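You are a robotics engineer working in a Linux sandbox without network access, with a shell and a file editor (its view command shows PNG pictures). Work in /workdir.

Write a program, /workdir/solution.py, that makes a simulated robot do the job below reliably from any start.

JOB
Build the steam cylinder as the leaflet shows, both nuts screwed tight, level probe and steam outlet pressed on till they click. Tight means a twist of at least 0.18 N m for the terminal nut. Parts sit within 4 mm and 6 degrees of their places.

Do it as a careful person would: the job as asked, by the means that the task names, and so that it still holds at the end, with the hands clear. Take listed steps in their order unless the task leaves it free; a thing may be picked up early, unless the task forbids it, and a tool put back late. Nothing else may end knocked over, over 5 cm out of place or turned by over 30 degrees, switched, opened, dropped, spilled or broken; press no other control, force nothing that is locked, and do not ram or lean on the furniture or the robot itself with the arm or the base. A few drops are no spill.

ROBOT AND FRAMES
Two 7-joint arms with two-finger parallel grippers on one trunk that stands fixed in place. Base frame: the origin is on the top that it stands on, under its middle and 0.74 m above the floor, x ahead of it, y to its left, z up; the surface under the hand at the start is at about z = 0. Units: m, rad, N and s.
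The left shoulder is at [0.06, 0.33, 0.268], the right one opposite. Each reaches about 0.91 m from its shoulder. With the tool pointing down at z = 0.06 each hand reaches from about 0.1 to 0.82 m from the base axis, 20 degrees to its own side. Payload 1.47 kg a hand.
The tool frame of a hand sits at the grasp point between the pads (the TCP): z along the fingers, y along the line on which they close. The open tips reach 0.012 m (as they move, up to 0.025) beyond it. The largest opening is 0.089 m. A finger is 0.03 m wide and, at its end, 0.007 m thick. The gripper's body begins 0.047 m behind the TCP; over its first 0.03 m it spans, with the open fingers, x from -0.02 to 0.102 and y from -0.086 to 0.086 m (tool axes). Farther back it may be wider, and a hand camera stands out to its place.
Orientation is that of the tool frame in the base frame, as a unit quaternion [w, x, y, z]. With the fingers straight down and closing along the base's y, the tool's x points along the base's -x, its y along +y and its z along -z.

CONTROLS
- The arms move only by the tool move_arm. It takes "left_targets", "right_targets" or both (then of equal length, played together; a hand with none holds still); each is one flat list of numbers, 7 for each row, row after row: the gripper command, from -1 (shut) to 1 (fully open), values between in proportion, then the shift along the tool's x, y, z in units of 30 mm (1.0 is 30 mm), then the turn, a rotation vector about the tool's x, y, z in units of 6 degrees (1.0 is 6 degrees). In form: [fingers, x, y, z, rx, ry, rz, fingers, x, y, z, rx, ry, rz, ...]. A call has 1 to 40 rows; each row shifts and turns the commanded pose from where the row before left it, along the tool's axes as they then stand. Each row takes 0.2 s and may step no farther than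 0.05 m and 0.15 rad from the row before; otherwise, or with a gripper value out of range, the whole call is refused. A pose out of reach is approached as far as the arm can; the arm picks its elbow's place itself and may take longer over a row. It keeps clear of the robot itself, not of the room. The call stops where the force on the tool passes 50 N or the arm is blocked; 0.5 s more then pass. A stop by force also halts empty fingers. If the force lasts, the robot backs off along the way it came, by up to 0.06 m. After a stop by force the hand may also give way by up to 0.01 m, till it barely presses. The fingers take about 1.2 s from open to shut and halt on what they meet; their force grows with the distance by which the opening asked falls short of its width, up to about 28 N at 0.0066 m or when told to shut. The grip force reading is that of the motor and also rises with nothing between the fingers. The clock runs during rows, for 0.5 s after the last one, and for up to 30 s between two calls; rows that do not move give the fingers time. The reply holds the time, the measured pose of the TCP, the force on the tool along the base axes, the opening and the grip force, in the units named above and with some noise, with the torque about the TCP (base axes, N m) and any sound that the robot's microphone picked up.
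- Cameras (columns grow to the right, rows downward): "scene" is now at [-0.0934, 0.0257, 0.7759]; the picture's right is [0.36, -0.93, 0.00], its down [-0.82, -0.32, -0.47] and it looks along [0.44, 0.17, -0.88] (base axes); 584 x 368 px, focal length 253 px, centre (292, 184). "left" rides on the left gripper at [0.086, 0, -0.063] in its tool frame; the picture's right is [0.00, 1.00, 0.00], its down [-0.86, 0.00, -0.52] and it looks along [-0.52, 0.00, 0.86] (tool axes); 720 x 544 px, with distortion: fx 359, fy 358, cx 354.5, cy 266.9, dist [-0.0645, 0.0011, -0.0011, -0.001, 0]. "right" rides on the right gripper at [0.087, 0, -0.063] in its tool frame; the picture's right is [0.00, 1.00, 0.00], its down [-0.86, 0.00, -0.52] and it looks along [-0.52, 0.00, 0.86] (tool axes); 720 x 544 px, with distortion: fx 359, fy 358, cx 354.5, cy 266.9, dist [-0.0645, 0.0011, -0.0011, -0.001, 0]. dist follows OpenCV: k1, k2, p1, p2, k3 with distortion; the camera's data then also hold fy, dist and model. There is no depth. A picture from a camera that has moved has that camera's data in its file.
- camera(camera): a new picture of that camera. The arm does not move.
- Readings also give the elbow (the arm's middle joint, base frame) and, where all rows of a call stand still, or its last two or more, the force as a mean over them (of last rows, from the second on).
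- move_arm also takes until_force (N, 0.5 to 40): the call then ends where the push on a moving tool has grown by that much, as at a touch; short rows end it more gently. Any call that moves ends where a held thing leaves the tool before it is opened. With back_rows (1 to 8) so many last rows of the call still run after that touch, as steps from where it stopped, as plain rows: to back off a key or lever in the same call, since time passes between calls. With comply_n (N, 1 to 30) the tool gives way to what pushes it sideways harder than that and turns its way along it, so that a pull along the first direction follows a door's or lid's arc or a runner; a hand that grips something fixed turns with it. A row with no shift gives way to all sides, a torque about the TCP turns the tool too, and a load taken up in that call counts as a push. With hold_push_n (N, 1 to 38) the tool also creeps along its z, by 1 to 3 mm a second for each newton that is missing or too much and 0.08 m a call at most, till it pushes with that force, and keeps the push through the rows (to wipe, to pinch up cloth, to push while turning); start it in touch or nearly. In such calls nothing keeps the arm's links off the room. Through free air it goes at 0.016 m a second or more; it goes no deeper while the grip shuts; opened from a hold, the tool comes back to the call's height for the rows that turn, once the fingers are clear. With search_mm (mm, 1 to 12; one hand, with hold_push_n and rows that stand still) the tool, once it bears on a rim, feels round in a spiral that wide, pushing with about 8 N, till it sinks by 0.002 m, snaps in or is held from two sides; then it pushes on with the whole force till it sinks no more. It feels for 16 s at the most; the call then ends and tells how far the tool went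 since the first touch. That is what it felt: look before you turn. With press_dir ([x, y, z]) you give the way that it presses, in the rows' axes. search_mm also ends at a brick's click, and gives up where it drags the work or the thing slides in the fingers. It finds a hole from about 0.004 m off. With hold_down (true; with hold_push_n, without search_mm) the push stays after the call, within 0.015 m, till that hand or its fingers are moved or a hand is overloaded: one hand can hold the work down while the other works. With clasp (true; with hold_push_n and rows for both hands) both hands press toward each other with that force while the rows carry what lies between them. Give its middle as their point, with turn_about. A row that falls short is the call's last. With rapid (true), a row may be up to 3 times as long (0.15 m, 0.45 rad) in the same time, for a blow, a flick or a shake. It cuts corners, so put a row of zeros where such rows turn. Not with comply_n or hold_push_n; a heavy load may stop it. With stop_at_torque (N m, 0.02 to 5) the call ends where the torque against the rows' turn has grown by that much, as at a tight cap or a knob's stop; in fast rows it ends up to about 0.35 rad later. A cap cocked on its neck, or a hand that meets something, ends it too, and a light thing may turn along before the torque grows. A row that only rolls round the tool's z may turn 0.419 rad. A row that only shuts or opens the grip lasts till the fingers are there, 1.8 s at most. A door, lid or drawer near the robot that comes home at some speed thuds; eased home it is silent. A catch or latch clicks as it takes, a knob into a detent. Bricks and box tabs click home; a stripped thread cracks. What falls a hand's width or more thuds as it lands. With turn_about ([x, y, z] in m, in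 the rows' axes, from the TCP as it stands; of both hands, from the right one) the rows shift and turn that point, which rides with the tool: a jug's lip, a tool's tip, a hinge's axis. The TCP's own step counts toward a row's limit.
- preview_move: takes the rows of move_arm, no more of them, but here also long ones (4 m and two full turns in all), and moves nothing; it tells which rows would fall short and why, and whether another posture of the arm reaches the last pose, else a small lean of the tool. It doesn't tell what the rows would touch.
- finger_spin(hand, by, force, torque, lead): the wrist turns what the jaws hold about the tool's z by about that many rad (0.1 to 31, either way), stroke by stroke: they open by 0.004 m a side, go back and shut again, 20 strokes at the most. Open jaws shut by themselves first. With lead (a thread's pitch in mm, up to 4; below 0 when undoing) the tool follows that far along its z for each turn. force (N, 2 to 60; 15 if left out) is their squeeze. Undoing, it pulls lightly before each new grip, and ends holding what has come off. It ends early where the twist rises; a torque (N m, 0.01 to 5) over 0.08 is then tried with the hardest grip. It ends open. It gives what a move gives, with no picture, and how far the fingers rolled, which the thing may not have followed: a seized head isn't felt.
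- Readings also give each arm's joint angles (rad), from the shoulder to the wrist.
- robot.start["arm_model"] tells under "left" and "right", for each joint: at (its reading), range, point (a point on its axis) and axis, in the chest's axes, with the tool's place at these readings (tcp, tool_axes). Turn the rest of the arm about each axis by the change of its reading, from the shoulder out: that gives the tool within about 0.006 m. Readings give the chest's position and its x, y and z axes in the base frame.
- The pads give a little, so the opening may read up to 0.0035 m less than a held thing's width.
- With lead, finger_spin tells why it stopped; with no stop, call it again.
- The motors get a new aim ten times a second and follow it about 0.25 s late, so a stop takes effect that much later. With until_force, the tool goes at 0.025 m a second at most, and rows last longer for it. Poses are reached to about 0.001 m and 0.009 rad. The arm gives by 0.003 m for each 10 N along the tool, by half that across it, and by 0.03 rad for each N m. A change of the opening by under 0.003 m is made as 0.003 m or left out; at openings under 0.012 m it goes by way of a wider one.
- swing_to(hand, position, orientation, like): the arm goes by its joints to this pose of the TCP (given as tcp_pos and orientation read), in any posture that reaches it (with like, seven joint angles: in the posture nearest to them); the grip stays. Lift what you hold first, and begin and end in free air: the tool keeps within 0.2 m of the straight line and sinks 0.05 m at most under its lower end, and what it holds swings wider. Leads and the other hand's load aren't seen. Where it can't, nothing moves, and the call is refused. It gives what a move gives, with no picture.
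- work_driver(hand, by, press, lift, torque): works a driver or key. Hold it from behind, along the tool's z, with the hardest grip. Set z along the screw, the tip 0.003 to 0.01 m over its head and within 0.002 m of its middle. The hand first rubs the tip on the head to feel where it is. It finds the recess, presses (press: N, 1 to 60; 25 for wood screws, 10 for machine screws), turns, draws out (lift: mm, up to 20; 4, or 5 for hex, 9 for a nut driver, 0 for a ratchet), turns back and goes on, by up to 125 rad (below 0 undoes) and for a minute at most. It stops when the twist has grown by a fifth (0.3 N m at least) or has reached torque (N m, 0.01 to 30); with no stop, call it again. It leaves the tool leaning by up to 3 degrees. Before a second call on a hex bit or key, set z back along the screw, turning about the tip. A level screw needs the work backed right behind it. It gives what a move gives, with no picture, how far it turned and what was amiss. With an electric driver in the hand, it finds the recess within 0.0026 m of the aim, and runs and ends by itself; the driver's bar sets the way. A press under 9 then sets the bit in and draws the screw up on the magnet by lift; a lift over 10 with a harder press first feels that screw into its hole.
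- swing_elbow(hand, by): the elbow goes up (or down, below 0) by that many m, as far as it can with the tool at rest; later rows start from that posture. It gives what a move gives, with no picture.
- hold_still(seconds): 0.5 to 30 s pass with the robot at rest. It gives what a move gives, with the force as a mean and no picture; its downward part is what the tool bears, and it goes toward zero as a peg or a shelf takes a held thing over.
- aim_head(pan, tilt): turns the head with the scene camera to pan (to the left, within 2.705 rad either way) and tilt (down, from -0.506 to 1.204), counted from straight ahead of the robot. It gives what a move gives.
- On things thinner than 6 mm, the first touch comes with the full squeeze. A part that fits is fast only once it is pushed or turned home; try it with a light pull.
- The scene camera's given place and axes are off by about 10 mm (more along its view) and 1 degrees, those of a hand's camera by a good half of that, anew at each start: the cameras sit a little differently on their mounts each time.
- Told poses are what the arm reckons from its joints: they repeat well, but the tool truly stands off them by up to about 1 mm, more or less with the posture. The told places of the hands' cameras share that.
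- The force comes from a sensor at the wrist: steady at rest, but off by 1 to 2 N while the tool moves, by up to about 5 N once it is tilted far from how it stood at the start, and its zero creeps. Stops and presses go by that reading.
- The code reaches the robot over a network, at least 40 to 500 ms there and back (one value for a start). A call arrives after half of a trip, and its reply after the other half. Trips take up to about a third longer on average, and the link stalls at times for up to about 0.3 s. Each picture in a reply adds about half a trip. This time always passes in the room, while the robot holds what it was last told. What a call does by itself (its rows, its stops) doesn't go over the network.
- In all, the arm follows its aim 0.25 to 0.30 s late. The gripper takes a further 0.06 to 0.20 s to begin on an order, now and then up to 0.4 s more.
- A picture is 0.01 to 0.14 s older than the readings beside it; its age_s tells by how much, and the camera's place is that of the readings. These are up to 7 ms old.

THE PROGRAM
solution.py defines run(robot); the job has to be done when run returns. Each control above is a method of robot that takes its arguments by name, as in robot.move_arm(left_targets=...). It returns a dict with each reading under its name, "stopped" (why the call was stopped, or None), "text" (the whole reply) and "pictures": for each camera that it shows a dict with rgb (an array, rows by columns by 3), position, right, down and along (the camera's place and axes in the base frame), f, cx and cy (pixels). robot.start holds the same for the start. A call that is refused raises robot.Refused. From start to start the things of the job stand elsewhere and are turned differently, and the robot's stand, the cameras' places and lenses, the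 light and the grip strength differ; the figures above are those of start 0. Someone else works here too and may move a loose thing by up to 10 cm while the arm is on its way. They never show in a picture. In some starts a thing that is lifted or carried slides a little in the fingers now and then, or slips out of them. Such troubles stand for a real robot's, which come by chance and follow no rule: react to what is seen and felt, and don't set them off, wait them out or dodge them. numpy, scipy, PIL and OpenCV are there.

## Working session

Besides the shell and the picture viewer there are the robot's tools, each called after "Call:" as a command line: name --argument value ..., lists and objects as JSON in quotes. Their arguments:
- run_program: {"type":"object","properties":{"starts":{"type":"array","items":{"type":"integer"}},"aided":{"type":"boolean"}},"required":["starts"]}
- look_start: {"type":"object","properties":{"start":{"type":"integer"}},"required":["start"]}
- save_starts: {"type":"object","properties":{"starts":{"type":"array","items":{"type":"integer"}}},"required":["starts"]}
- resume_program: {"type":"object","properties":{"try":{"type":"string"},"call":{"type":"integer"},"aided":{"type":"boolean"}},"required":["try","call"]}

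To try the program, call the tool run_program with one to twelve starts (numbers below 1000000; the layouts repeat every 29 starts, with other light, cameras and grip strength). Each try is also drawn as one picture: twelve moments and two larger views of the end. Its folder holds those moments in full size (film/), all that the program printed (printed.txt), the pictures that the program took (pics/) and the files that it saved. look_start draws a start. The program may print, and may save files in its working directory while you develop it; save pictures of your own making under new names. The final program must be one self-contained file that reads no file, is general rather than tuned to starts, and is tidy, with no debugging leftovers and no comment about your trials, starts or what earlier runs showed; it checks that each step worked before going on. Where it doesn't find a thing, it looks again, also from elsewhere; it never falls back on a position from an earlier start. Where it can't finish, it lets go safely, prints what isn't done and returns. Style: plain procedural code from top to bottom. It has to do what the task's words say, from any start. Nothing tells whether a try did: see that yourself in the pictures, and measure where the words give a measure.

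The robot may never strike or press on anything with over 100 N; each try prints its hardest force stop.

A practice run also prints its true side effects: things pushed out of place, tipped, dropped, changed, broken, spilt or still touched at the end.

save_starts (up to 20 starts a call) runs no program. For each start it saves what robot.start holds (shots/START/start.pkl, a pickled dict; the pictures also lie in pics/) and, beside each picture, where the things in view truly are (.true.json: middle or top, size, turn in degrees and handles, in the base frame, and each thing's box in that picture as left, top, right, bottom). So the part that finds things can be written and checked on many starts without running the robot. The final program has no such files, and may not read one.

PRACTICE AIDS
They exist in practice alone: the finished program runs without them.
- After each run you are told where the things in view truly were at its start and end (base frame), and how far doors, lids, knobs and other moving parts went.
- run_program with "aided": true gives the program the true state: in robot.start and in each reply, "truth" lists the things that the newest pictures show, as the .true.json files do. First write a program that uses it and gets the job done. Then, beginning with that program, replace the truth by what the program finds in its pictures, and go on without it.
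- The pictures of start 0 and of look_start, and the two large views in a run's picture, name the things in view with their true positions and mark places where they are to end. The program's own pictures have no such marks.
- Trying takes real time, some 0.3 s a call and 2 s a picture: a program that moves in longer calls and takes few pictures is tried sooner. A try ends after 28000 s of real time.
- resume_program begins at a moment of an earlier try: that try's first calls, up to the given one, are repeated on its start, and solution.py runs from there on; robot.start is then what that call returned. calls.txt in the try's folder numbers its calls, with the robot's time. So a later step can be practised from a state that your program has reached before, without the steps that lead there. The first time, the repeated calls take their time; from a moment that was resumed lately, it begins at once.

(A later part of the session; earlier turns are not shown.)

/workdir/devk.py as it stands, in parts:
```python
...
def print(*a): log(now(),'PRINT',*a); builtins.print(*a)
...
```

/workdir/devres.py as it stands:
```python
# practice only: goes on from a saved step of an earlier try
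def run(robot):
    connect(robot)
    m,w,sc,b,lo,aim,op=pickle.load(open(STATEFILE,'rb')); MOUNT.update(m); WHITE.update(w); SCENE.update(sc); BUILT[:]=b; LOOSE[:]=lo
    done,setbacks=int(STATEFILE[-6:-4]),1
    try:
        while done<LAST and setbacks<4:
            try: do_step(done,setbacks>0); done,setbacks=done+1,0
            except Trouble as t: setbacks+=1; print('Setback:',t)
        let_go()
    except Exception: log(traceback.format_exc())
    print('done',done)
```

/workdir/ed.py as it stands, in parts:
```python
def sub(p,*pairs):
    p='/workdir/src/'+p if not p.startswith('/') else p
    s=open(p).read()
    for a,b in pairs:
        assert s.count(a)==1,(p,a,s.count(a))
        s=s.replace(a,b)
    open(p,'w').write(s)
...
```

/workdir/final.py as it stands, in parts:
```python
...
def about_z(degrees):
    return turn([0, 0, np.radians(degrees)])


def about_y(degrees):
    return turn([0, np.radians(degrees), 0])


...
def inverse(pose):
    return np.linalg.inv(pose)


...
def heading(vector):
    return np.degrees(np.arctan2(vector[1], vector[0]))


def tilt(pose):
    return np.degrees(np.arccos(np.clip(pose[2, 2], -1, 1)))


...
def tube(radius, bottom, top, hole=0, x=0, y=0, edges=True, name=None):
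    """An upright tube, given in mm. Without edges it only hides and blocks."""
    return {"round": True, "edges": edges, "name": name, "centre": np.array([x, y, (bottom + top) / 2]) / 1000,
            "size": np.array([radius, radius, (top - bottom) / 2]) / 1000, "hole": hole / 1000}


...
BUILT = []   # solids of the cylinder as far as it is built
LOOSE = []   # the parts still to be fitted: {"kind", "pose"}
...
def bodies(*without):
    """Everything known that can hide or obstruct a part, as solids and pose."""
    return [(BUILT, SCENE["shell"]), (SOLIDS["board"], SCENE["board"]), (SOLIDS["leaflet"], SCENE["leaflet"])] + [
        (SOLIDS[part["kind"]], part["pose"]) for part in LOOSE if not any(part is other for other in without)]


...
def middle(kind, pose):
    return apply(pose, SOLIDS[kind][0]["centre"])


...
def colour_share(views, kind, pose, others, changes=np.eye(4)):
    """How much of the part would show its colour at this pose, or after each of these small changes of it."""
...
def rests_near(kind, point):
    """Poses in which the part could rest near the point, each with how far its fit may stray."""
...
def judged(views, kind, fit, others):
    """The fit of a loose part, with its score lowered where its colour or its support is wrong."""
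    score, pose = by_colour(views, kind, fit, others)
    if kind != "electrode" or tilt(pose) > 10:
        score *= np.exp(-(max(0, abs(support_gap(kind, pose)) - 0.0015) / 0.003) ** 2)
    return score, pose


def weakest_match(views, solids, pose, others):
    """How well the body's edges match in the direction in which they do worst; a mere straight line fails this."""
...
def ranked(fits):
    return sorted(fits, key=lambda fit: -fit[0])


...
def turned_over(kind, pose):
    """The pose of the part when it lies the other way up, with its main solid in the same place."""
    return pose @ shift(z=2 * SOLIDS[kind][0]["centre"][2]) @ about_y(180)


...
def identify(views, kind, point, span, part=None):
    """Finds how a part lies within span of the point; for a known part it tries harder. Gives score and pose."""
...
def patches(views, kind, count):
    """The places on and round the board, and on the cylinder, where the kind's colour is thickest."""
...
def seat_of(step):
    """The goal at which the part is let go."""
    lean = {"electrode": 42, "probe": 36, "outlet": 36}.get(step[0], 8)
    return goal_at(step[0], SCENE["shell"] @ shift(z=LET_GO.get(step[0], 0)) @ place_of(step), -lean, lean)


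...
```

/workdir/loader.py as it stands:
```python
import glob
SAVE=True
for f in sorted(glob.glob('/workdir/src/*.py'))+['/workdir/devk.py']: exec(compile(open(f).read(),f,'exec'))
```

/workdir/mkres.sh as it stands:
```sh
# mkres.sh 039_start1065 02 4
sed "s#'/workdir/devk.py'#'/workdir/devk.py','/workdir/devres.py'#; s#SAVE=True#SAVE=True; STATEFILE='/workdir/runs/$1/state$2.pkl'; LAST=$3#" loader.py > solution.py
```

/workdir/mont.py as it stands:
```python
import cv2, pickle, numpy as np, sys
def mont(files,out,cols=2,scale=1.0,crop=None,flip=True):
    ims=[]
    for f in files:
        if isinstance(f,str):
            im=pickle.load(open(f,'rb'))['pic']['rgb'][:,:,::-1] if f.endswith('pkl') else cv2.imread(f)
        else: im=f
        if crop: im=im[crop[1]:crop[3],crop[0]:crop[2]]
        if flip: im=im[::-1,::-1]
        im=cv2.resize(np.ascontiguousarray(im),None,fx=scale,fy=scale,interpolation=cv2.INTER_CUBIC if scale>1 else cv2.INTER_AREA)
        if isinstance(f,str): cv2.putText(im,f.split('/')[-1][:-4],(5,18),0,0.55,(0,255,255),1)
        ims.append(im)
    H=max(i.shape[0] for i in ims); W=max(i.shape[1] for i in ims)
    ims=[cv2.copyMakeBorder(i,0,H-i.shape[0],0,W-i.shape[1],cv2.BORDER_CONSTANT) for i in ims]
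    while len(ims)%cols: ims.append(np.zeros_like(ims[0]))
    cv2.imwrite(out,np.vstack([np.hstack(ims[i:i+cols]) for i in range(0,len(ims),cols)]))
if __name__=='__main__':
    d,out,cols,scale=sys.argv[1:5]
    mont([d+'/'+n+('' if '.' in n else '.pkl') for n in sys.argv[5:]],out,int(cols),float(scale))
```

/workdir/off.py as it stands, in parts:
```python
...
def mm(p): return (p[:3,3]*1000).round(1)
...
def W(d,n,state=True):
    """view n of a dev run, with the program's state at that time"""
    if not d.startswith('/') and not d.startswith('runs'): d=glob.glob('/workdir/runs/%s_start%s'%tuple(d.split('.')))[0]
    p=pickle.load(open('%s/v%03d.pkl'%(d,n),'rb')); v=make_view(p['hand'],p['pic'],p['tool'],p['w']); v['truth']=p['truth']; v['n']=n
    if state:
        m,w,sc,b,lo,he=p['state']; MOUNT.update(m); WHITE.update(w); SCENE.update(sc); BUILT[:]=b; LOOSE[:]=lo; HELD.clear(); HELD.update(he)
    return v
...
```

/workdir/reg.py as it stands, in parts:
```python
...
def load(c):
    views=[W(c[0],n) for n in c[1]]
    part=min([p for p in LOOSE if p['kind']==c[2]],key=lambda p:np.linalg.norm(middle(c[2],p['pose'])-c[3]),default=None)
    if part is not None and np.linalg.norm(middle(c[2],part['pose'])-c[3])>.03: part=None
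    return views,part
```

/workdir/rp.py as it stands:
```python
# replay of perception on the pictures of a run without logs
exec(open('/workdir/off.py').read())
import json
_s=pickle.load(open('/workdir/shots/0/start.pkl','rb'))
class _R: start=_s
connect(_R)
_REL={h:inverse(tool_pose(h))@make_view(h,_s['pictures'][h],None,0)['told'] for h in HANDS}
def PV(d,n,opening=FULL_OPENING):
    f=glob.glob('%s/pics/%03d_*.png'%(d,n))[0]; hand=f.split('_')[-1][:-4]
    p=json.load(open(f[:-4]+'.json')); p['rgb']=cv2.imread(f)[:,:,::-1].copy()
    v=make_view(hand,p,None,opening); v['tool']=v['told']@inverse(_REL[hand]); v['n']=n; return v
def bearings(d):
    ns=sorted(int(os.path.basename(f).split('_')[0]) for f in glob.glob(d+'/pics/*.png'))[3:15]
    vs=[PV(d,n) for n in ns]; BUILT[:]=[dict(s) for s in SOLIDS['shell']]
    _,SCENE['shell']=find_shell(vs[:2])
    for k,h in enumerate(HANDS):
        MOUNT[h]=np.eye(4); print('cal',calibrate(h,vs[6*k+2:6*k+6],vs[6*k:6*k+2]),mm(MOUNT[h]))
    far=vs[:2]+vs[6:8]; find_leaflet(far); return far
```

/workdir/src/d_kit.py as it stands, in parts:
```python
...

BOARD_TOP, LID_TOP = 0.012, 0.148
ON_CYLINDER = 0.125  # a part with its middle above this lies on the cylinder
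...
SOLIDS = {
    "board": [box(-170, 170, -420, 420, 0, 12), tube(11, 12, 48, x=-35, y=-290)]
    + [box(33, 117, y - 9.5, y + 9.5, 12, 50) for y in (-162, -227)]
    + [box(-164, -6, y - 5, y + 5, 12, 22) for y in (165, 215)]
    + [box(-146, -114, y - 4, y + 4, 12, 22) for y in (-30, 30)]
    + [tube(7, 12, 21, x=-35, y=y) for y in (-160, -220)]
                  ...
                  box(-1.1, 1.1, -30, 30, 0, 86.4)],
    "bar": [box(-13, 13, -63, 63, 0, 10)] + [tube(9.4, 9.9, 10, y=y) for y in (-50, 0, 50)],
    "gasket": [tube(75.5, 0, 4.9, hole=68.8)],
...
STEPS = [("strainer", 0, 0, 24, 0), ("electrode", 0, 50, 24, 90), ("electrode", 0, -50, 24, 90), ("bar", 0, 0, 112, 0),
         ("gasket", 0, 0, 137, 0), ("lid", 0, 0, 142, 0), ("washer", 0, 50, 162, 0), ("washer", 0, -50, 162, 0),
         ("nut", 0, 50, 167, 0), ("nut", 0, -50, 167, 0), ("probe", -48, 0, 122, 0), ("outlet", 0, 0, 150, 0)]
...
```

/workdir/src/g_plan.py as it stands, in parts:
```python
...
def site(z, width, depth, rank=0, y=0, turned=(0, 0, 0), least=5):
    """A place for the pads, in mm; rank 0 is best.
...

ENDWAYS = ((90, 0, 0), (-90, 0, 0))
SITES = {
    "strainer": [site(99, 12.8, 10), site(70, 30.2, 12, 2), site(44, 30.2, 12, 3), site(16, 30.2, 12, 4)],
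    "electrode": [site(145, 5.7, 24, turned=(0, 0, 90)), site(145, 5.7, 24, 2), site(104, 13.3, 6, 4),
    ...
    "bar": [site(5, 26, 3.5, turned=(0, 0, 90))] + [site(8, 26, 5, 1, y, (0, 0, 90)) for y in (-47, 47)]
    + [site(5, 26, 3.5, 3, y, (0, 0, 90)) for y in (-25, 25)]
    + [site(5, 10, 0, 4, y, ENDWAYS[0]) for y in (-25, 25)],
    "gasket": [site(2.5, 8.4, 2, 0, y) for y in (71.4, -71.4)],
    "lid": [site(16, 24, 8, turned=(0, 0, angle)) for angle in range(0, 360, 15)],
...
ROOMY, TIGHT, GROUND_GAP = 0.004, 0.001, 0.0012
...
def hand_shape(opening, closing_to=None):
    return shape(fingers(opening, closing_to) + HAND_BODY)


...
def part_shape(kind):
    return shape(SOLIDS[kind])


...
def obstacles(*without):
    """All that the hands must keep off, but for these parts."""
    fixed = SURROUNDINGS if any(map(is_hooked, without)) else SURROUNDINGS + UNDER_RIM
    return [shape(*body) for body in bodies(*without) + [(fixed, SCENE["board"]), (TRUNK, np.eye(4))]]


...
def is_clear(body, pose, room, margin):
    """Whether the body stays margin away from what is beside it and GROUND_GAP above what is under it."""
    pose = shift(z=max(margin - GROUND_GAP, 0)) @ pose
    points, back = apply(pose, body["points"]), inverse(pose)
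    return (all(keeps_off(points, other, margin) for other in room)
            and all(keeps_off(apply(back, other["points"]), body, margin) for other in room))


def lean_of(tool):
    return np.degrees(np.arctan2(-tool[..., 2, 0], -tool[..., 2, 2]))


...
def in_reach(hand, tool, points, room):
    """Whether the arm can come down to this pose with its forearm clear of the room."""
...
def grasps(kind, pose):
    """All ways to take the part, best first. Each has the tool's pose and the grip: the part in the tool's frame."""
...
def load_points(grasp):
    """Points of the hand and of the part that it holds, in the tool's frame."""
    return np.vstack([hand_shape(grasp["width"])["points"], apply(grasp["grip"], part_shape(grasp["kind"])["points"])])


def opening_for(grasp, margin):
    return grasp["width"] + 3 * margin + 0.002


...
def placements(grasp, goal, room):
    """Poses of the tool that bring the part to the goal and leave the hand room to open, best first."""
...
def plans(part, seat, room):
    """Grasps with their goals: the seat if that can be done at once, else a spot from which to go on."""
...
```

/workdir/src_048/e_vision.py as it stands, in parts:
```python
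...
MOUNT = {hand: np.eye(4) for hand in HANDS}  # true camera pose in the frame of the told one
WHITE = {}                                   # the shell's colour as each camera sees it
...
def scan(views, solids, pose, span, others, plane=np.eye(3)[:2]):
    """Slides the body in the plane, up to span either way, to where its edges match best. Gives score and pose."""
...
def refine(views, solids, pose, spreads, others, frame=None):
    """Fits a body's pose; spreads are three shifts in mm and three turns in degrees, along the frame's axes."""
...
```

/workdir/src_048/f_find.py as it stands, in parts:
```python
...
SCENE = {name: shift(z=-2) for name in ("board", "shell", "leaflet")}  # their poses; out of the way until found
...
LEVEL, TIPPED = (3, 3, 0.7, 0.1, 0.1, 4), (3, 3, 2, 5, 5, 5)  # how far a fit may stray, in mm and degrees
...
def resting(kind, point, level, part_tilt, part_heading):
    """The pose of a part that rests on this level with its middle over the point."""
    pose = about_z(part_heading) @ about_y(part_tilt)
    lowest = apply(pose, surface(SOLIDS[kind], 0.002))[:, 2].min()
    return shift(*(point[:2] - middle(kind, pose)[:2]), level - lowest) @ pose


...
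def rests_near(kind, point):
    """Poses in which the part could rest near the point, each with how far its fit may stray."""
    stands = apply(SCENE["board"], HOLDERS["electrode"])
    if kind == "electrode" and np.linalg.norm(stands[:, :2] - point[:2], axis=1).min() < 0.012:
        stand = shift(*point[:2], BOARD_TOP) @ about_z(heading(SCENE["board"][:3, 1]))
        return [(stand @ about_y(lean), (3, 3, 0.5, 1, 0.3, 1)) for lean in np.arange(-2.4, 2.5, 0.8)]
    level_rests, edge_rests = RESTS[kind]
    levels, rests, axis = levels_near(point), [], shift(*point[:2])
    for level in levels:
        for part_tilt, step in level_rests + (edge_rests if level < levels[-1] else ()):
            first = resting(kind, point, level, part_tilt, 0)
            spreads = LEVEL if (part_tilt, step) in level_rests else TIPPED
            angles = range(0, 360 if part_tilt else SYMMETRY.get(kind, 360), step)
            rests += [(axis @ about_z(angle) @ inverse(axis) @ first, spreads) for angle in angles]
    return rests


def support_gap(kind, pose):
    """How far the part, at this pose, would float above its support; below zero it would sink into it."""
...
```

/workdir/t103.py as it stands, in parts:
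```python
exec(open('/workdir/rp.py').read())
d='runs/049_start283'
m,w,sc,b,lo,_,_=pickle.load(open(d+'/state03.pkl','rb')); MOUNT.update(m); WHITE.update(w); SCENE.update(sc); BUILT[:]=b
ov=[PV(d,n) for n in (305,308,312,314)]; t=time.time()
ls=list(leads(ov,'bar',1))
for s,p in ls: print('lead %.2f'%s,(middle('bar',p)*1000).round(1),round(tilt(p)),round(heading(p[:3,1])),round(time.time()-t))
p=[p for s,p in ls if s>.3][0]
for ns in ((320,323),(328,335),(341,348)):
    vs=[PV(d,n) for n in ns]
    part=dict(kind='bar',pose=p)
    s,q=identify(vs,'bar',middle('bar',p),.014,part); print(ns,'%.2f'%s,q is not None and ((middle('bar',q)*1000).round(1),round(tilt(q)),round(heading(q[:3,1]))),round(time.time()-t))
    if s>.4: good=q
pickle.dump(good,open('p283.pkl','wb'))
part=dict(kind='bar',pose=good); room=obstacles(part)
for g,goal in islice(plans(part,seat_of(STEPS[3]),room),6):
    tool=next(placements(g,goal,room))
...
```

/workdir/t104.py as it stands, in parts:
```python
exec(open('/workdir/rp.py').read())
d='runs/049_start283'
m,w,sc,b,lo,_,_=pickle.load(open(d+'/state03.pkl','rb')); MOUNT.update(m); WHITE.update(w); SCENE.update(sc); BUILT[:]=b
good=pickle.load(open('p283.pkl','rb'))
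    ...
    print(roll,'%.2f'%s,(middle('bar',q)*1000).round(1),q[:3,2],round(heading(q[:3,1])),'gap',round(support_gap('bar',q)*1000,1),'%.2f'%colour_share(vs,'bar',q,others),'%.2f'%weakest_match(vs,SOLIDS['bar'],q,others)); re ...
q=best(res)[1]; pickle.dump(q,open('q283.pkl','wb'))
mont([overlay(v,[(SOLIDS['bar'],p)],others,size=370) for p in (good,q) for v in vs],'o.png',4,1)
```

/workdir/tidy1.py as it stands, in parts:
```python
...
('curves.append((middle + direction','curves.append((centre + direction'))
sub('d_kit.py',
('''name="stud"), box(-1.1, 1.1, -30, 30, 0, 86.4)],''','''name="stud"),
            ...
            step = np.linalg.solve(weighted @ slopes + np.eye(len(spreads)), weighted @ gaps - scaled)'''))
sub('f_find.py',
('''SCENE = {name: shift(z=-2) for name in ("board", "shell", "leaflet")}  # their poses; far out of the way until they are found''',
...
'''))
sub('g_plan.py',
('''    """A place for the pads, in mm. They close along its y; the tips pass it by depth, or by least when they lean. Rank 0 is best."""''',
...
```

View /workdir/o.png

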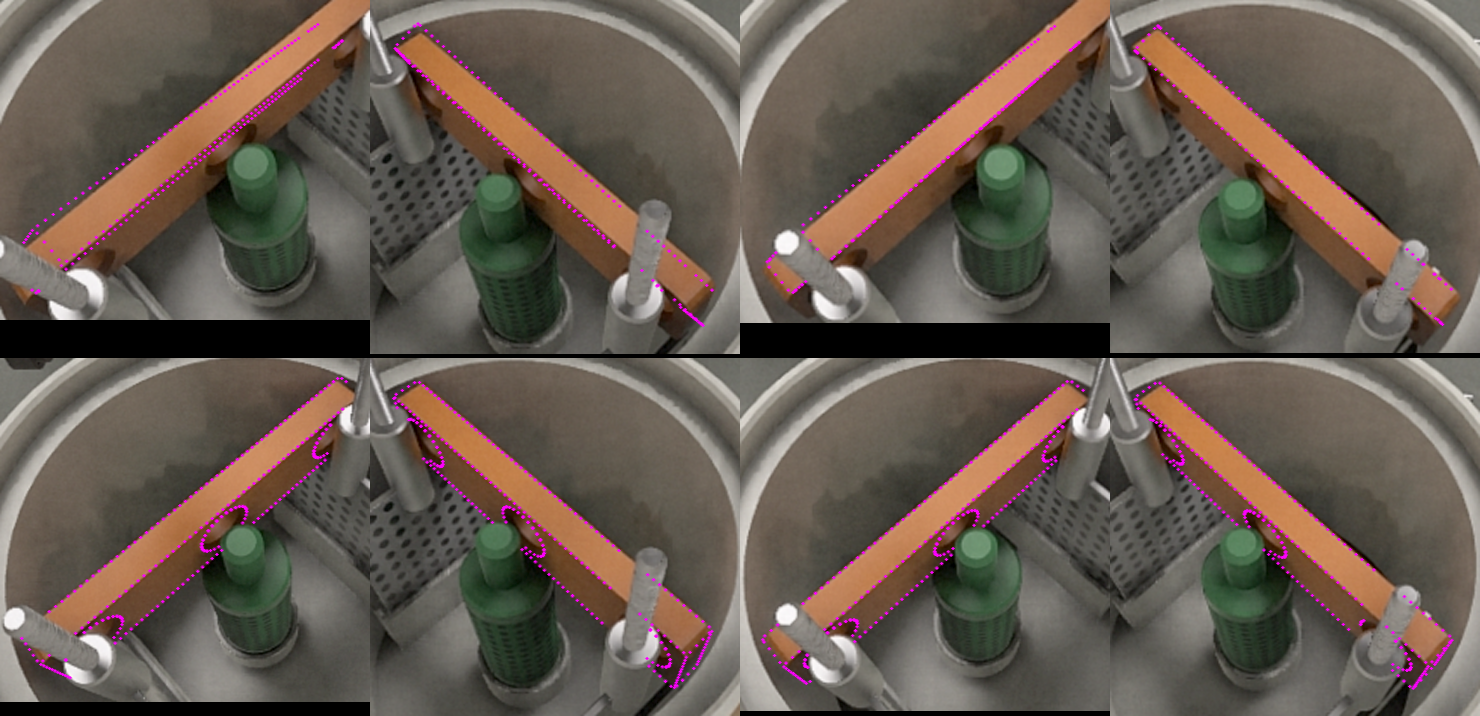

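```bash
cd /workdir && python3 - <<'E'
from ed import *
sub('d_kit.py',('''[tube(9.4, 9.9, 10, y=y) for y in (-50, 0, 50)],''','''[tube(9.4, z, z + 0.1, y=y) for y in (-50, 0, 50) for z in (0, 9.9)],'''),
 ('''BOARD_TOP, LID_TOP = 0.012, 0.148''','''BOARD_TOP, PLATES_TOP, LID_TOP = 0.012, 0.111, 0.148'''))
sub('f_find.py',('''            rests += [(axis @ about_z(angle) @ inverse(axis) @ first, spreads) for angle in angles]
''','''            rests += [(axis @ about_z(angle) @ inverse(axis) @ first, spreads) for angle in angles]
    if kind == "bar" and np.linalg.norm(point[:2] - SCENE["shell"][:2, 3]) < 0.05:  # rolled over beside the pins
        rests += [(resting(kind, point, PLATES_TOP + lift, roll, heading(SCENE["shell"][:3, 0])), TIPPED)
                  for lift in (0, 0.007) for roll in range(0, 180, 15)]
'''))
E
python3 t103.py; sed -n 83,103p runs/032_start33/log.txt | cut -c1-200; sed -n 62,85p runs/032_start39/log.txt | cut -c1-200
```

```text
lead 0.19 [339.1 178.8 143.9] 90 89 10
lead 0.57 [350.2 206.5  81.5] 99 -67 10
lead 0.57 [350.1 205.8  82.5] 99 -68 10
(320, 323) -0.06 (array([342.8, 191. , 129.4]), 90, 90) 15
(328, 335) -0.03 (array([341.6, 192.5, 125.9]), 90, 90) 20
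(341, 348) -0.12 (array([342.7, 190.6, 129.1]), 90, 90) 26
 659.8   77 #312   INJECT bar [3.2, -30.2, 264.9]
 663.3   77 #314 PRINT injected
 663.3   77 #314 STEP 3 bar
 675.8   77 #322   review v75,76 [355.9, 230.2, 0.1] -0.5 p[-6.3, 0.2] c[-0.5, 51.1] s[-3.7, 53.1] c[0.9, -48.3] s[1.1, -48.4] [[0.355, 0.23, 0.081]]
 675.8   77 #322   seated v75,76 0.05 None
 722.5   89 #341   identify v81,82 0.63 bar [396.0, 220.1, 85.0] t66.9 h149 ERR [1.0, -0.9, 1.0] true t67 y111
 722.5   95 #341 stock 9 of 9 l[442, 420] t0 g[272, 421] t0 b[396, 220] t67 o[192, -56] t101 p[278, -98] t90 w[320, 70] t0 w[320, 9] t0 n[212, 109] t0 n[156, 2] t180
 722.5  101 #341 PRINT no way was found to grip the bar
 722.5  101 #341 STEP 3 bar
 748.4  101 #347   review v83,84 [356.0, 230.3, -0.1] -0.5 p[0.1, 0.1] c[-0.6, 52.7] s[0.3, 52.6] c[0.8, -48.4] s[0.4, -52.2] [[0.355, 0.23, 0.081]]
 748.4  101 #347   seated v83,84 0.05 None
 790.0  113 #365   identify v89,90 0.56 bar [396.0, 220.0, 86.0] t67.1 h150 ERR [1.0, -1.0, 2.0] true t67 y111
 790.0  118 #365 stock 9 of 9 l[442, 420] t0 g[272, 422] t0 b[396, 220] t67 o[192, -56] t101 p[279, -98] t90 w[321, 70] t0 w[320, 9] t0 n[212, 109] t0 n[156, 2] t180
 790.0  119 #365 PRINT no way was found to grip the bar
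 790.0  119 #365 STEP 3 bar
 809.4  119 #371   review v91,92 [356.0, 230.2, 0.0] -0.5 p[0.1, 0.1] c[-0.7, 52.7] s[0.3, 52.6] c[0.9, -48.2] s[0.4, -52.2] [[0.355, 0.23, 0.081]]
 809.4  119 #371   seated v91,92 0.06 None
 851.9  130 #389   identify v97,98 0.61 bar [396.0, 220.3, 84.5] t67.0 h150 ERR [1.0, -0.7, 0.5] true t67 y111
 851.9  136 #389 stock 9 of 9 l[442, 420] t0 g[272, 421] t0 b[396, 220] t67 o[192, -56] t101 p[279, -98] t90 w[321, 70] t0 w[320, 9] t0 n[212, 109] t0 n[156, 2] t180
 851.9  136 #389 PRINT no way was found to grip the bar
 851.9  136 #389 RESULT bar FAILED [([0.395, 0.221, 0.084], 67, 111.0)]
 468.6   53 #221   INJECT bar [1.5, -5.8, 264.7]
 471.9   53 #223 PRINT injected
 471.9   53 #223 STEP 3 bar
 482.6   53 #230   review v58,59 [355.3, 80.5, 0.3] -0.0 p[0.4, -0.3] c[0.6, 51.4] s[0.8, 51.5] c[0.1, -47.7] s[-0.2, -46.5] [[0.355, 0.08, 0.081]]
 482.6   53 #230   seated v58,59 0.10 None
 501.8   59 #240   lead 0 v60,61,62,63 0.21 bar [375.8, 80.6, 136.7] t0.0 h176 ERR [-2.2, -2.4, 6.7] true t158 y92
 518.1   65 #246   identify v64,65 0.63 bar [379.0, 83.2, 130.7] t21.1 h-45 ERR [1.0, 0.2, 0.7] true t158 y92
 518.1   69 #246 stock 9 of 9 l[440, 271] t0 g[270, 271] t0 b[379, 83] t21 o[131, -128] t101 p[216, -311] t90 w[320, -80] t0 w[320, -140] t0 n[307, -37] t0 n[279, -235] t0
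 518.1   77 #246 PRINT no way was found to grip the bar
 518.1   77 #246 STEP 3 bar
 544.1   78 #251   review v66,67 [355.2, 80.5, 0.4] -0.0 p[0.2, -0.2] c[-0.8, 47.5] s[0.2, 46.8] c[0.1, -47.9] s[-0.1, -46.5] [[0.355, 0.08, 0.081]]
 544.1   78 #251   seated v66,67 0.05 None
 561.1   83 #260   lead 0 v68,69,70,71 0.21 bar [375.9, 81.6, 136.5] t0.0 h176 ERR [-2.1, -1.4, 6.5] true t158 y92
 576.9   88 #266   identify v72,73 0.64 bar [379.1, 83.3, 130.9] t22.0 h-43 ERR [1.1, 0.3, 0.9] true t158 y92
 576.9   92 #266 stock 9 of 9 l[440, 271] t0 g[270, 271] t0 b[379, 83] t22 o[131, -128] t101 p[216, -311] t90 w[320, -140] t0 w[320, -80] t0 n[307, -37] t0 n[279, -236] t0
 576.9  100 #266 PRINT no way was found to grip the bar
 576.9  100 #266 STEP 3 bar
 601.7  101 #271   review v74,75 [355.2, 80.3, 0.0] -0.0 p[0.2, -0.2] c[-0.6, 47.4] s[0.1, 46.8] c[0.1, -47.9] s[-0.2, -46.6] [[0.355, 0.08, 0.081]]
 601.7  101 #271   seated v74,75 0.05 None
 618.9  107 #280   lead 0 v76,77,78,79 0.23 bar [376.0, 80.5, 136.5] t0.0 h176 ERR [-2.0, -2.5, 6.5] true t158 y92
 636.0  112 #286   identify v80,81 0.61 bar [378.9, 83.4, 130.6] t20.9 h-46 ERR [0.9, 0.4, 0.6] true t158 y92
 636.0  117 #286 stock 9 of 9 l[440, 271] t0 g[270, 271] t0 b[379, 83] t21 o[131, -128] t101 p[216, -311] t90 w[320, -80] t0 w[320, -140] t0 n[307, -37] t0 n[279, -236] t0
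 636.0  126 #286 PRINT no way was found to grip the bar
 636.0  126 #286 RESULT bar FAILED [([0.378, 0.083, 0.13], 158, 92.0)]Traceback (most recent call last):
  File "/workdir/t103.py", line 13, in <module>
    pickle.dump(good,open('p283.pkl','wb'))
                ^^^^
NameError: name 'good' is not defined
```

```bash
cd /workdir && cat > t103.py <<'E'
exec(open('/workdir/rp.py').read())
d='runs/049_start283'
m,w,sc,b,lo,_,_=pickle.load(open(d+'/state03.pkl','rb')); MOUNT.update(m); WHITE.update(w); SCENE.update(sc); BUILT[:]=b
def sh(s,q): return '%.2f %s z%s h%d'%(s,(middle('bar',q)*1000).round(1),q[:3,2],heading(q[:3,1]))
ov=[PV(d,n) for n in (305,308,312,314)]; t=time.time()
true=pickle.load(open('q283.pkl','rb'))
print(patches(ov,'bar',4))
for v in ([0,1],[0,1,3]):
    vv=[ov[k] for k in v]; print('true',sh(*refine(vv,SOLIDS['bar'],true,TIPPED,bodies())),colour_share(vv,'bar',true,bodies()),weakest_match(vv,SOLIDS['bar'],true,bodies()))
pt=patches(ov,'bar',4)[0]; vv=[ov[k] for k in (0,1,3)]; others=bodies()
rough = ranked(scan(vv, SOLIDS['bar'], pose, .02, others) + (spreads,) for pose, spreads in rests_near('bar', pt))
for r in rough[:12]: print(' rough',sh(*r[:2]),'%.2f'%judged(vv,'bar',r[:2],others)[0])
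p=identify(ov,'bar',pt,.02)[1]
for ns in ((320,323),(328,335),(341,348)):
    vs=[PV(d,n) for n in ns]
    part=dict(kind='bar',pose=p)
    s,q=identify(vs,'bar',middle('bar',p),.014,part); print(ns,sh(s,q),round(time.time()-t))
E
python3 t103.py; sed -n 60,159p src/e_vision.py
```

```text
[array([0.34, 0.18, 0.15])]
true 0.60 [341.8 178.6 123.2] z[ 1.   -0.01 -0.01] h89 0.9929078014184397 0.23564558504285374
true 0.49 [341.8 178.5 122.7] z[ 1.   -0.01 -0.  ] h89 0.9805825242718447 0.15214974675910126
 rough 0.70 [340.7 179.2 124. ] z[1.   0.01 0.  ] h90 0.70
 rough 0.67 [342.9 179.2 124.9] z[0.97 0.01 0.26] h90 0.53
 rough 0.67 [340.7 177.  131. ] z[1.   0.01 0.  ] h90 0.67
 rough 0.66 [342.9 179.2 131.9] z[0.97 0.01 0.26] h90 0.51
 rough 0.62 [338.5 177.  144. ] z[-1.  0.  0.] h-90 0.62
 rough 0.61 [338.5 177.  145. ] z[-1.  0.  0.] h-90 0.61
 rough 0.60 [338.5 179.  144. ] z[1. 0. 0.] h90 0.60
 rough 0.60 [338.5 179.  145. ] z[1. 0. 0.] h90 0.60
 rough 0.58 [338.5 177.  150.4] z[-1.  0.  0.] h-90 0.58
 rough 0.56 [336.5 177.  154.2] z[-1.  0.  0.] h-90 0.26
 rough 0.56 [336.5 177.  154.2] z[1. 0. 0.] h90 0.26
 rough 0.55 [338.5 177.  150.4] z[1. 0. 0.] h90 0.55
(320, 323) 0.57 [341.4 178.8 125.4] z[ 1.   -0.01  0.  ] h89 17
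(328, 335) 0.55 [341.4 178.7 125.5] z[ 1.   -0.01  0.  ] h89 22
(341, 348) 0.58 [341.4 179.  125.6] z[ 1.   -0.01  0.  ] h89 27


def outline(view, solids, pose, others):
    """The body's edge points that the view shows, in the body's frame, and the edges' normals in the picture."""
    eye = apply(inverse(pose), camera_pose(view)[:3, 3])
    spacing = 4 * np.linalg.norm(eye - solids[0]["centre"]) / view["lens"]["f"]
    points, directions = map(np.vstack, zip(*[edges_of(s, spacing, eye) for s in solids if s["edges"]]))
    seen = in_sight(view, apply(pose, points), [(solids, pose)] + others)
    points, directions = points[seen], directions[seen]
    along = unit(project(view, points + 1e-4 * directions, pose) - project(view, points, pose))
    return points, np.c_[-along[:, 1], along[:, 0]]


def sample(image, pixels):
    column, row = np.moveaxis(np.rint(pixels).astype(int), -1, 0)
    return image[np.clip(row, 0, image.shape[0] - 1), np.clip(column, 0, image.shape[1] - 1)]


def agreement(view, field, pixels, normals):
    """Per point, from -1 to 1: whether the picture has an edge there that runs the same way."""
    return (sample(view[field], pixels) * (normals[:, 0] - 1j * normals[:, 1]) ** 2).real * in_picture(view, pixels)


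def edge_share(views, solids, pose, others, changes):
    """How well the body's edges match the pictures after each of these small changes of its pose."""
    total, count = 0, 5
    for view in views:
        points, normals = outline(view, solids, pose, others)
        keep = slice(None, None, 1 + len(points) // 150)
        total = total + agreement(view, "soft", project(view, points[keep], changes @ pose), normals[keep]).sum(axis=1)
        count += len(points[keep])
    return total / count


def scan(views, solids, pose, span, others, plane=np.eye(3)[:2]):
    """Slides the body in the plane, up to span either way, to where its edges match best. Gives score and pose."""
    nearest = min(np.linalg.norm(camera_pose(view)[:3, 3] - pose[:3, 3]) for view in views)
    steps = np.linspace(-span, span, 2 * int(span / (0.008 * nearest)) + 3)
    changes = nudge(np.array(list(product(steps, steps))) @ np.c_[plane, 0 * plane])
    scores = edge_share(views, solids, pose, others, changes)
    return scores.max(), changes[np.argmax(scores)] @ pose


def nearest_edges(view, pixels, normals, reach):
    """How far along each normal the picture's edge lies, and how much to trust it."""
    steps = np.arange(-reach - 1, reach + 1.01, 0.5)
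    places = pixels[:, None] + steps[:, None] * normals[:, None]
    profile = np.stack([map_coordinates(channel, [places[..., 1], places[..., 0]], order=1, mode="nearest")
                        for channel in np.moveaxis(view["image"], -1, 0)], axis=-1)
    slope = np.linalg.norm(profile[:, 2:] - profile[:, :-2], axis=2)
    before, at, after, steps = slope[:, :-2], slope[:, 1:-1], slope[:, 2:], steps[2:-2]
    merit = np.sqrt(at) * (at > before) * (at >= after) * np.exp(-(steps / reach) ** 2)
    peak = np.arange(len(pixels)), np.argmax(merit, axis=1)
    bend = np.minimum(before[peak] - 2 * at[peak] + after[peak], -1e-6)
    found = steps[peak[1]] + np.clip(0.25 * (before[peak] - after[peak]) / bend, -0.3, 0.3)
    clear = agreement(view, "sharp", pixels + found[:, None] * normals, normals)
    return found, np.maximum(clear, 0) * (merit[peak] > 0)


def adjust(views, things, poses_for, spreads, others, reaches=(5, 3, 2, 2)):
    """Finds the values, each within about its spread of zero, for which the things' edges fit the views.

    Each thing is a list of solids, and poses_for(values, view) lists their poses. Gives the values and a score up to 1.
    """
    spreads = np.array(spreads, float)
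    scaled, score = np.zeros(len(spreads)), 0.0
    for reach in reaches:
        gaps, trusts, slopes = [], [], []
        for view in views:
            posed = list(zip(things, poses_for(scaled * spreads, view)))
            varied = np.array([poses_for((scaled + 0.01 * way) * spreads, view) for way in np.eye(len(spreads))])
            for k, (solids, pose) in enumerate(posed):
                points, normals = outline(view, solids, pose, others + posed[:k] + posed[k + 1:])
                pixels = project(view, points, pose)
                gap, trust = nearest_edges(view, pixels, normals, reach)
                gaps.append(gap)
                trusts.append(trust)
                slopes.append(((project(view, points, varied[:, k]) - pixels) * normals).sum(axis=2).T / 0.01)
        gaps, trusts, slopes = np.concatenate(gaps), np.concatenate(trusts), np.vstack(slopes)
        step = np.zeros(len(spreads))
        for _ in range(6):
            weighted = slopes.T * (trusts / (1 + ((gaps - slopes @ step) / (0.3 * reach)) ** 2))
            step = np.linalg.solve(weighted @ slopes + np.eye(len(spreads)), weighted @ gaps - scaled)
        scaled = scaled + step
        score = (trusts * np.exp(-((gaps - slopes @ step) / 0.9) ** 2)).sum() / (len(gaps) + 5)
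    return scaled * spreads, score


def refine(views, solids, pose, spreads, others, frame=None):
    """Fits a body's pose; spreads are three shifts in mm and three turns in degrees, along the frame's axes."""
    frame = shift(*apply(pose, solids[0]["centre"])) if frame is None else frame
    rest = inverse(frame) @ pose
    spreads = np.r_[np.array(spreads[:3]) / 1000, np.radians(spreads[3:])]
    values, score = adjust(views, [solids], lambda values, view: [frame @ nudge(values) @ rest], spreads, others)
    return score, frame @ nudge(values) @ rest


def follow(views, solids, pose, span, spreads, others):
    """Finds a body that has shifted sideways by up to span. Gives score and pose."""
    return refine(views, solids, scan(views, solids, pose, span, others)[1], spreads, others)
```

```bash
cd /workdir && cat > t105.py <<'E'
exec(open('/workdir/rp.py').read())
def show(pose):
    part=dict(kind='bar',pose=pose); room=obstacles(part); t=time.time(); n=0
    for g,goal in islice(plans(part,seat_of(STEPS[3]),room),4):
        tool=next(placements(g,goal,room)); n+=1
        print('  ',g['hand'],g['width'],'lean',round(lean_of(g['tool'])),'slope %.2f'%g['tool'][2,1],mm(g['tool']),mm(g['pad']),'%.3f'%g['opening'],'->',mm(goal['pose']),mm(tool),tool[:3,2],round(time.time()-t))
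    if not n: print('   none',round(time.time()-t))
d='runs/049_start283'
m,w,sc,b,lo,_,_=pickle.load(open(d+'/state03.pkl','rb')); MOUNT.update(m); WHITE.update(w); SCENE.update(sc); BUILT[:]=b
show(pickle.load(open('q283.pkl','rb')))
for r,ns in (('032.39',(72,73)),('032.33',(89,90))):
    vs=[W(r,n) for n in ns]
    part=[p for p in LOOSE if p['kind']=='bar']
    tr=[t for t in vs[0]['truth'] if 'bar' in t['name']][0]; print(r,tr['centre'],len(part))
    q=pickle.load(open('hang_%s.pkl'%r,'rb')); q=q if isinstance(q,np.ndarray) else q['pose']
    part=dict(kind='bar',pose=q)
    s,q=identify(vs,'bar',middle('bar',q),.014,part); print('%.2f'%s,middle('bar',q)*1000,q[:3,:3].T)
    show(q)
E
python3 t105.py
```

```text
   left 0.01 lean 0 slope 0.00 [341.2 153.9 145.4] [ 0.   0.  19.8] 0.015 -> [ 443.9 -180.4   12. ] [ 418.9 -176.1   42.5] [-0.   -0.64 -0.77] 1
   left 0.01 lean 0 slope 0.00 [341.6 203.8 145.5] [ 0.   0.  19.8] 0.015 -> [ 443.9 -180.4   12. ] [ 468.9 -176.1   42.5] [-0.   -0.64 -0.77] 1
   right 0.01 lean 0 slope 0.00 [341.2 153.9 145.4] [ 0.   0.  19.8] 0.015 -> [ 443.9 -180.4   12. ] [ 439.6 -205.4   42.5] [ 0.64 -0.   -0.77] 1
   right 0.01 lean 0 slope 0.00 [341.6 203.8 145.5] [ 0.   0.  19.8] 0.015 -> [ 443.9 -180.4   12. ] [ 439.6 -155.4   42.5] [ 0.64 -0.   -0.77] 1
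032.39 [0.378, 0.083, 0.13] 0Traceback (most recent call last):
  File "/workdir/t105.py", line 15, in <module>
    q=pickle.load(open('hang_%s.pkl'%r,'rb')); q=q if isinstance(q,np.ndarray) else q['pose']
                                                                                    ~^^^^^^^^
TypeError: tuple indices must be integers or slices, not str
```

```bash
cd /workdir && python3 - <<'E'
s=open('t105.py').read()
s=s.replace("q=pickle.load(open('hang_%s.pkl'%r,'rb')); q=q if isinstance(q,np.ndarray) else q['pose']","q=[x for x in pickle.load(open('hang_%s.pkl'%r,'rb')) if isinstance(x,np.ndarray)][0]")
s=s.replace("show(pickle.load(open('q283.pkl','rb')))\n","")
open('t105.py','w').write(s)
import pickle
print([type(x) for x in pickle.load(open('hang_032.39.pkl','rb'))])
E
python3 t105.py
```

```text
[<class 'dict'>, <class 'list'>, <class 'list'>, <class 'numpy.ndarray'>]
032.39 [0.378, 0.083, 0.13] 0
0.63 [379.11  83.29 130.88] [[ 0.96  0.11 -0.26]
 [ 0.03 -0.96 -0.27]
 [-0.28  0.25 -0.93]]
   none 1
032.33 [0.395, 0.221, 0.084] 0
0.56 [395.99 220.03  85.98] [[-0.58 -0.76 -0.28]
 [-0.17  0.45 -0.88]
 [ 0.8  -0.46 -0.39]]
   none 1
```

```bash
cd /workdir && python3 - <<'E'
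from ed import *
sub('g_plan.py',
 ('''    + [site(5, 26, 3.5, 3, y, (0, 0, 90)) for y in (-25, 25)]
    + [site(5, 10, 0, 4, y, ENDWAYS[0]) for y in (-25, 25)],
''','''    + [site(5, 26, 3.5, 3, y, (0, 0, 90)) for y in BETWEEN_PINS]
    + [site(5, 10, 0, 4, y, ENDWAYS[0]) for y in BETWEEN_PINS],
'''),
 ('''ENDWAYS = ((90, 0, 0), (-90, 0, 0))
''','''ENDWAYS = ((90, 0, 0), (-90, 0, 0))
BETWEEN_PINS = (-25, 25, -22, 22, -28, 28)
'''))
E
cat >> t105.py <<'E'
    part=dict(kind='bar',pose=q); room=obstacles(part); t=time.time()
    gs=grasps('bar',q); print(len(gs))
    for g in gs:
        a=is_clear(hand_shape(opening_for(g,TIGHT),g['width']),g['tool'],room,TIGHT)
        if a: print('    ',g['hand'],g['width'],round(lean_of(g['tool'])),mm(g['tool']),mm(g['pad']),is_clear(hand_shape(g['width']+.002),inverse(g['grip']),[part_shape('bar')],.0002),in_reach(g['hand'],g['tool'],load_points(g),room))
E
python3 t105.py | cut -c1-170 | head -50
```

```text
032.39 [0.378, 0.083, 0.13] 0
0.63 [379.11  83.29 130.88] [[ 0.96  0.11 -0.26]
 [ 0.03 -0.96 -0.27]
 [-0.28  0.25 -0.93]]
   none 1
1020
     left 0.026 0 [382.6 104.9 152.7] [ 0.   0.  16.3] True True
     left 0.026 0 [382.6 104.9 152.7] [ 0.   0.  16.3] True True
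     right 0.026 0 [382.6 104.9 152.7] [ 0.   0.  16.3] True True
     left 0.026 0 [383.6 105.  156.8] [ 0.   0.  20.6] True True
     right 0.026 0 [382.6 104.9 152.7] [ 0.   0.  16.3] True True
     left 0.026 0 [383.6 105.  156.8] [ 0.   0.  20.6] True True
     right 0.026 0 [383.6 105.  156.8] [ 0.   0.  20.6] True True
     left 0.026 0 [383.4  96.9 152.7] [-8.   0.  16.3] True True
     left 0.026 0 [383.3  99.8 153.5] [-8.   0.  16.3] True True
     left 0.026 0 [383.2 102.7 154.3] [-8.   0.  16.3] True True
     left 0.026 15 [382.9 100.7 152.1] [ 0.   0.  16.3] True True
     left 0.026 0 [383.4  96.9 152.7] [ 8.   0.  16.3] True True
     left 0.026 0 [383.3  99.8 153.5] [ 8.   0.  16.3] True True
     left 0.026 0 [383.2 102.7 154.3] [ 8.   0.  16.3] True True
     right 0.026 0 [383.6 105.  156.8] [ 0.   0.  20.6] True True
     left 0.026 -15 [382.9 100.7 152.1] [ 0.   0.  16.3] True True
     right 0.026 0 [383.4  96.9 152.7] [ 8.   0.  16.3] True True
     right 0.026 0 [383.3  99.8 153.5] [ 8.   0.  16.3] True True
     right 0.026 0 [383.2 102.7 154.3] [ 8.   0.  16.3] True True
     right 0.026 -15 [382.9 100.7 152.1] [ 0.   0.  16.3] True True
     left 0.026 0 [384.5  97.1 156.8] [-8.   0.  20.6] True True
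     left 0.026 0 [384.4 100.  157.6] [-8.   0.  20.6] True True
     left 0.026 0 [384.3 102.8 158.4] [-8.   0.  20.6] True True
     right 0.026 0 [383.4  96.9 152.7] [-8.   0.  16.3] True True
     right 0.026 0 [383.3  99.8 153.5] [-8.   0.  16.3] True True
     right 0.026 0 [383.2 102.7 154.3] [-8.   0.  16.3] True True
     right 0.026 15 [382.9 100.7 152.1] [ 0.   0.  16.3] True True
     left 0.026 0 [384.5  97.1 156.8] [ 8.   0.  20.6] True True
     left 0.026 0 [384.4 100.  157.6] [ 8.   0.  20.6] True True
     left 0.026 0 [384.3 102.8 158.4] [ 8.   0.  20.6] True True
     left 0.026 25 [382.9  98.  151.2] [ 0.   0.  16.3] True True
     right 0.026 0 [384.5  97.1 156.8] [ 8.   0.  20.6] True True
     right 0.026 0 [384.4 100.  157.6] [ 8.   0.  20.6] True True
     right 0.026 0 [384.3 102.8 158.4] [ 8.   0.  20.6] True True
     left 0.026 -15 [383.3 101.5 154.1] [-8.   0.  16.3] True True
     left 0.026 -15 [383.2 104.3 154.9] [-8.   0.  16.3] True True
     right 0.026 0 [384.5  97.1 156.8] [-8.   0.  20.6] True True
     right 0.026 0 [384.4 100.  157.6] [-8.   0.  20.6] True True
     right 0.026 0 [384.3 102.8 158.4] [-8.   0.  20.6] True True
     left 0.026 15 [383.3 101.5 154.1] [ 8.   0.  16.3] True True
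     left 0.026 15 [383.2 104.3 154.9] [ 8.   0.  16.3] True True
     left 0.026 -30 [382.9  96.7 150.5] [ 0.   0.  16.3] True True
     left 0.026 33 [382.9  96.  150.1] [ 0.   0.  16.3] True True
     left 0.026 33 [382.8  98.9 150.9] [ 0.   0.  16.3] True True
```

```bash
cd /workdir && python3 - <<'E'
s=open('t105.py').read()
s=s[:s.index("    part=dict(kind='bar',pose=q); room=obstacles(part); t=time.time()\n    gs")]
s=s.replace("    show(q)","    show(turned_over('bar',q) if tilt(q)>90 else q)")
open('t105.py','w').write(s)
E
python3 t105.py | cut -c1-170; python3 -c "
exec(open('/workdir/off.py').read())
p=about_y(95); print(tilt(p), tilt(turned_over('bar',p)))"; sed -n 1,12p runs/049_start283/calls.txt >/dev/null; cat loader_inj.py
```

```text
032.39 [0.378, 0.083, 0.13] 0
0.63 [379.11  83.29 130.88] [[ 0.96  0.11 -0.26]
 [ 0.03 -0.96 -0.27]
 [-0.28  0.25 -0.93]]
   left 0.026 lean 0 slope 0.26 [382.6 104.9 152.7] [ 0.   0.  16.3] 0.031 -> [ 445.1 -279.6   12. ] [ 445.1 -252.9   41.5] [-0.   -0.28 -0.96] 4
   left 0.026 lean 0 slope -0.26 [382.6 104.9 152.7] [ 0.   0.  16.3] 0.031 -> [ 445.1 -279.6   12. ] [ 445.1 -252.9   41.5] [-0.   -0.28 -0.96] 4
   right 0.026 lean 0 slope -0.26 [382.6 104.9 152.7] [ 0.   0.  16.3] 0.031 -> [ 445.1 -279.6   12. ] [ 445.1 -252.9   41.5] [-0.   -0.28 -0.96] 4
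   left 0.026 lean 0 slope 0.26 [383.6 105.  156.8] [ 0.   0.  20.6] 0.031 -> [ 445.1 -279.6   12. ] [ 445.1 -251.7   41.5] [-0.   -0.28 -0.96] 5
032.33 [0.395, 0.221, 0.084] 0
0.56 [395.99 220.03  85.98] [[-0.58 -0.76 -0.28]
 [-0.17  0.45 -0.88]
 [ 0.8  -0.46 -0.39]]
   none 5
95.0 85.0
import glob
SAVE=True
for f in sorted(glob.glob('/workdir/src/*.py'))+['/workdir/devk.py','/workdir/devinj.py']: exec(compile(open(f).read(),f,'exec'))
```

```bash
cd /workdir && bash mkres.sh 049_start283 03 4 && cat solution.py
```

```text
import glob
SAVE=True; STATEFILE='/workdir/runs/049_start283/state03.pkl'; LAST=4
for f in sorted(glob.glob('/workdir/src/*.py'))+['/workdir/devk.py','/workdir/devres.py']: exec(compile(open(f).read(),f,'exec'))
```

Call:
resume_program --try "049_start283" --call 256 --aided true

```text
start 283: the program ran to its end; ended at 722 s after 137 calls; force stops 0; side effects: none; picture: runs/050_start283/film.png
truly, at the start (base frame, m): tall strainer middle [0.467, -0.099, 0.066], turned -52.0 degrees; electrode middle [0.43, 0.018, 0.092], turned -90.0 degrees; electrode middle [0.43, -0.047, 0.092], turned -90.0 degrees; spacer bar middle [0.225, 0.18, 0.027], turned -90.0 degrees; rim gasket middle [0.27, 0.37, 0.025], turned -90.0 degrees; cylinder lid middle [0.44, 0.37, 0.024], turned -90.0 degrees; sealing washer middle [0.32, 0.02, 0.024], turned -90.0 degrees; sealing washer middle [0.32, -0.04, 0.024], turned -90.0 degrees; terminal nut middle [0.223, -0.005, 0.019], turned -161.0 degrees; terminal nut middle [0.294, -0.187, 0.019], turned -113.0 degrees; level probe middle [0.186, 0.139, 0.02], turned 39.0 degrees; steam outlet middle [0.198, -0.072, 0.027], turned 116.0 degrees; cylinder shell middle [0.355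, 0.18, 0.081], turned -90.0 degrees; cylinder kit board middle [0.355, 0.18, 0.024], turned -90.0 degrees; cylinder leaflet middle [0.637, 0.395, 0.133], turned -90.0 degrees; blue work t-shirt middle [0.358, -0.358, 0.048], its own corners (two of the hem, then the upper outer ends) [[0.349, -0.265, 0.009], [0.377, -0.368, 0.006], [0.228, -0.277, 0.016], [0.417, -0.289, 0.005]], the middle of its top edge [0.326, -0.467, 0.009], 12% lying open
truly, at the end (base frame, m): tall strainer middle [0.355, 0.179, 0.078], turned 22.0 degrees; electrode middle [0.355, 0.131, 0.104], turned -90.0 degrees; electrode middle [0.355, 0.231, 0.104], turned -90.0 degrees; spacer bar middle [0.356, 0.18, 0.117], turned -90.0 degrees; rim gasket middle [0.27, 0.37, 0.025], turned -90.0 degrees; cylinder lid middle [0.44, 0.37, 0.024], turned -90.0 degrees; sealing washer middle [0.32, 0.02, 0.024], turned -90.0 degrees; sealing washer middle [0.32, -0.04, 0.024], turned -90.0 degrees; terminal nut middle [0.223, -0.005, 0.019], turned -161.0 degrees; terminal nut middle [0.294, -0.187, 0.019], turned -113.0 degrees; level probe middle [0.186, 0.139, 0.02], turned 39.0 degrees; steam outlet middle [0.198, -0.072, 0.027], turned 116.0 degrees; cylinder shell middle [0.355, 0.18, 0.081], turned -90.0 degrees; cylinder kit board middle [0.355, 0.18, 0.024], turned -90.0 degrees; blue work t-shirt middle [0.358, -0.358, 0.048], its own corners (two of the hem, then the upper outer ends) [[0.349, -0.265, 0.009], [0.377, -0.368, 0.006], [0.228, -0.277, 0.016], [0.417, -0.289, 0.005]], the middle of its top edge [0.326, -0.467, 0.009], 12% lying open; white laundry tote middle [0.335, -0.366, 0.038], turned -180.0 degrees
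Setback: the bar is no longer where it was
done 4
```

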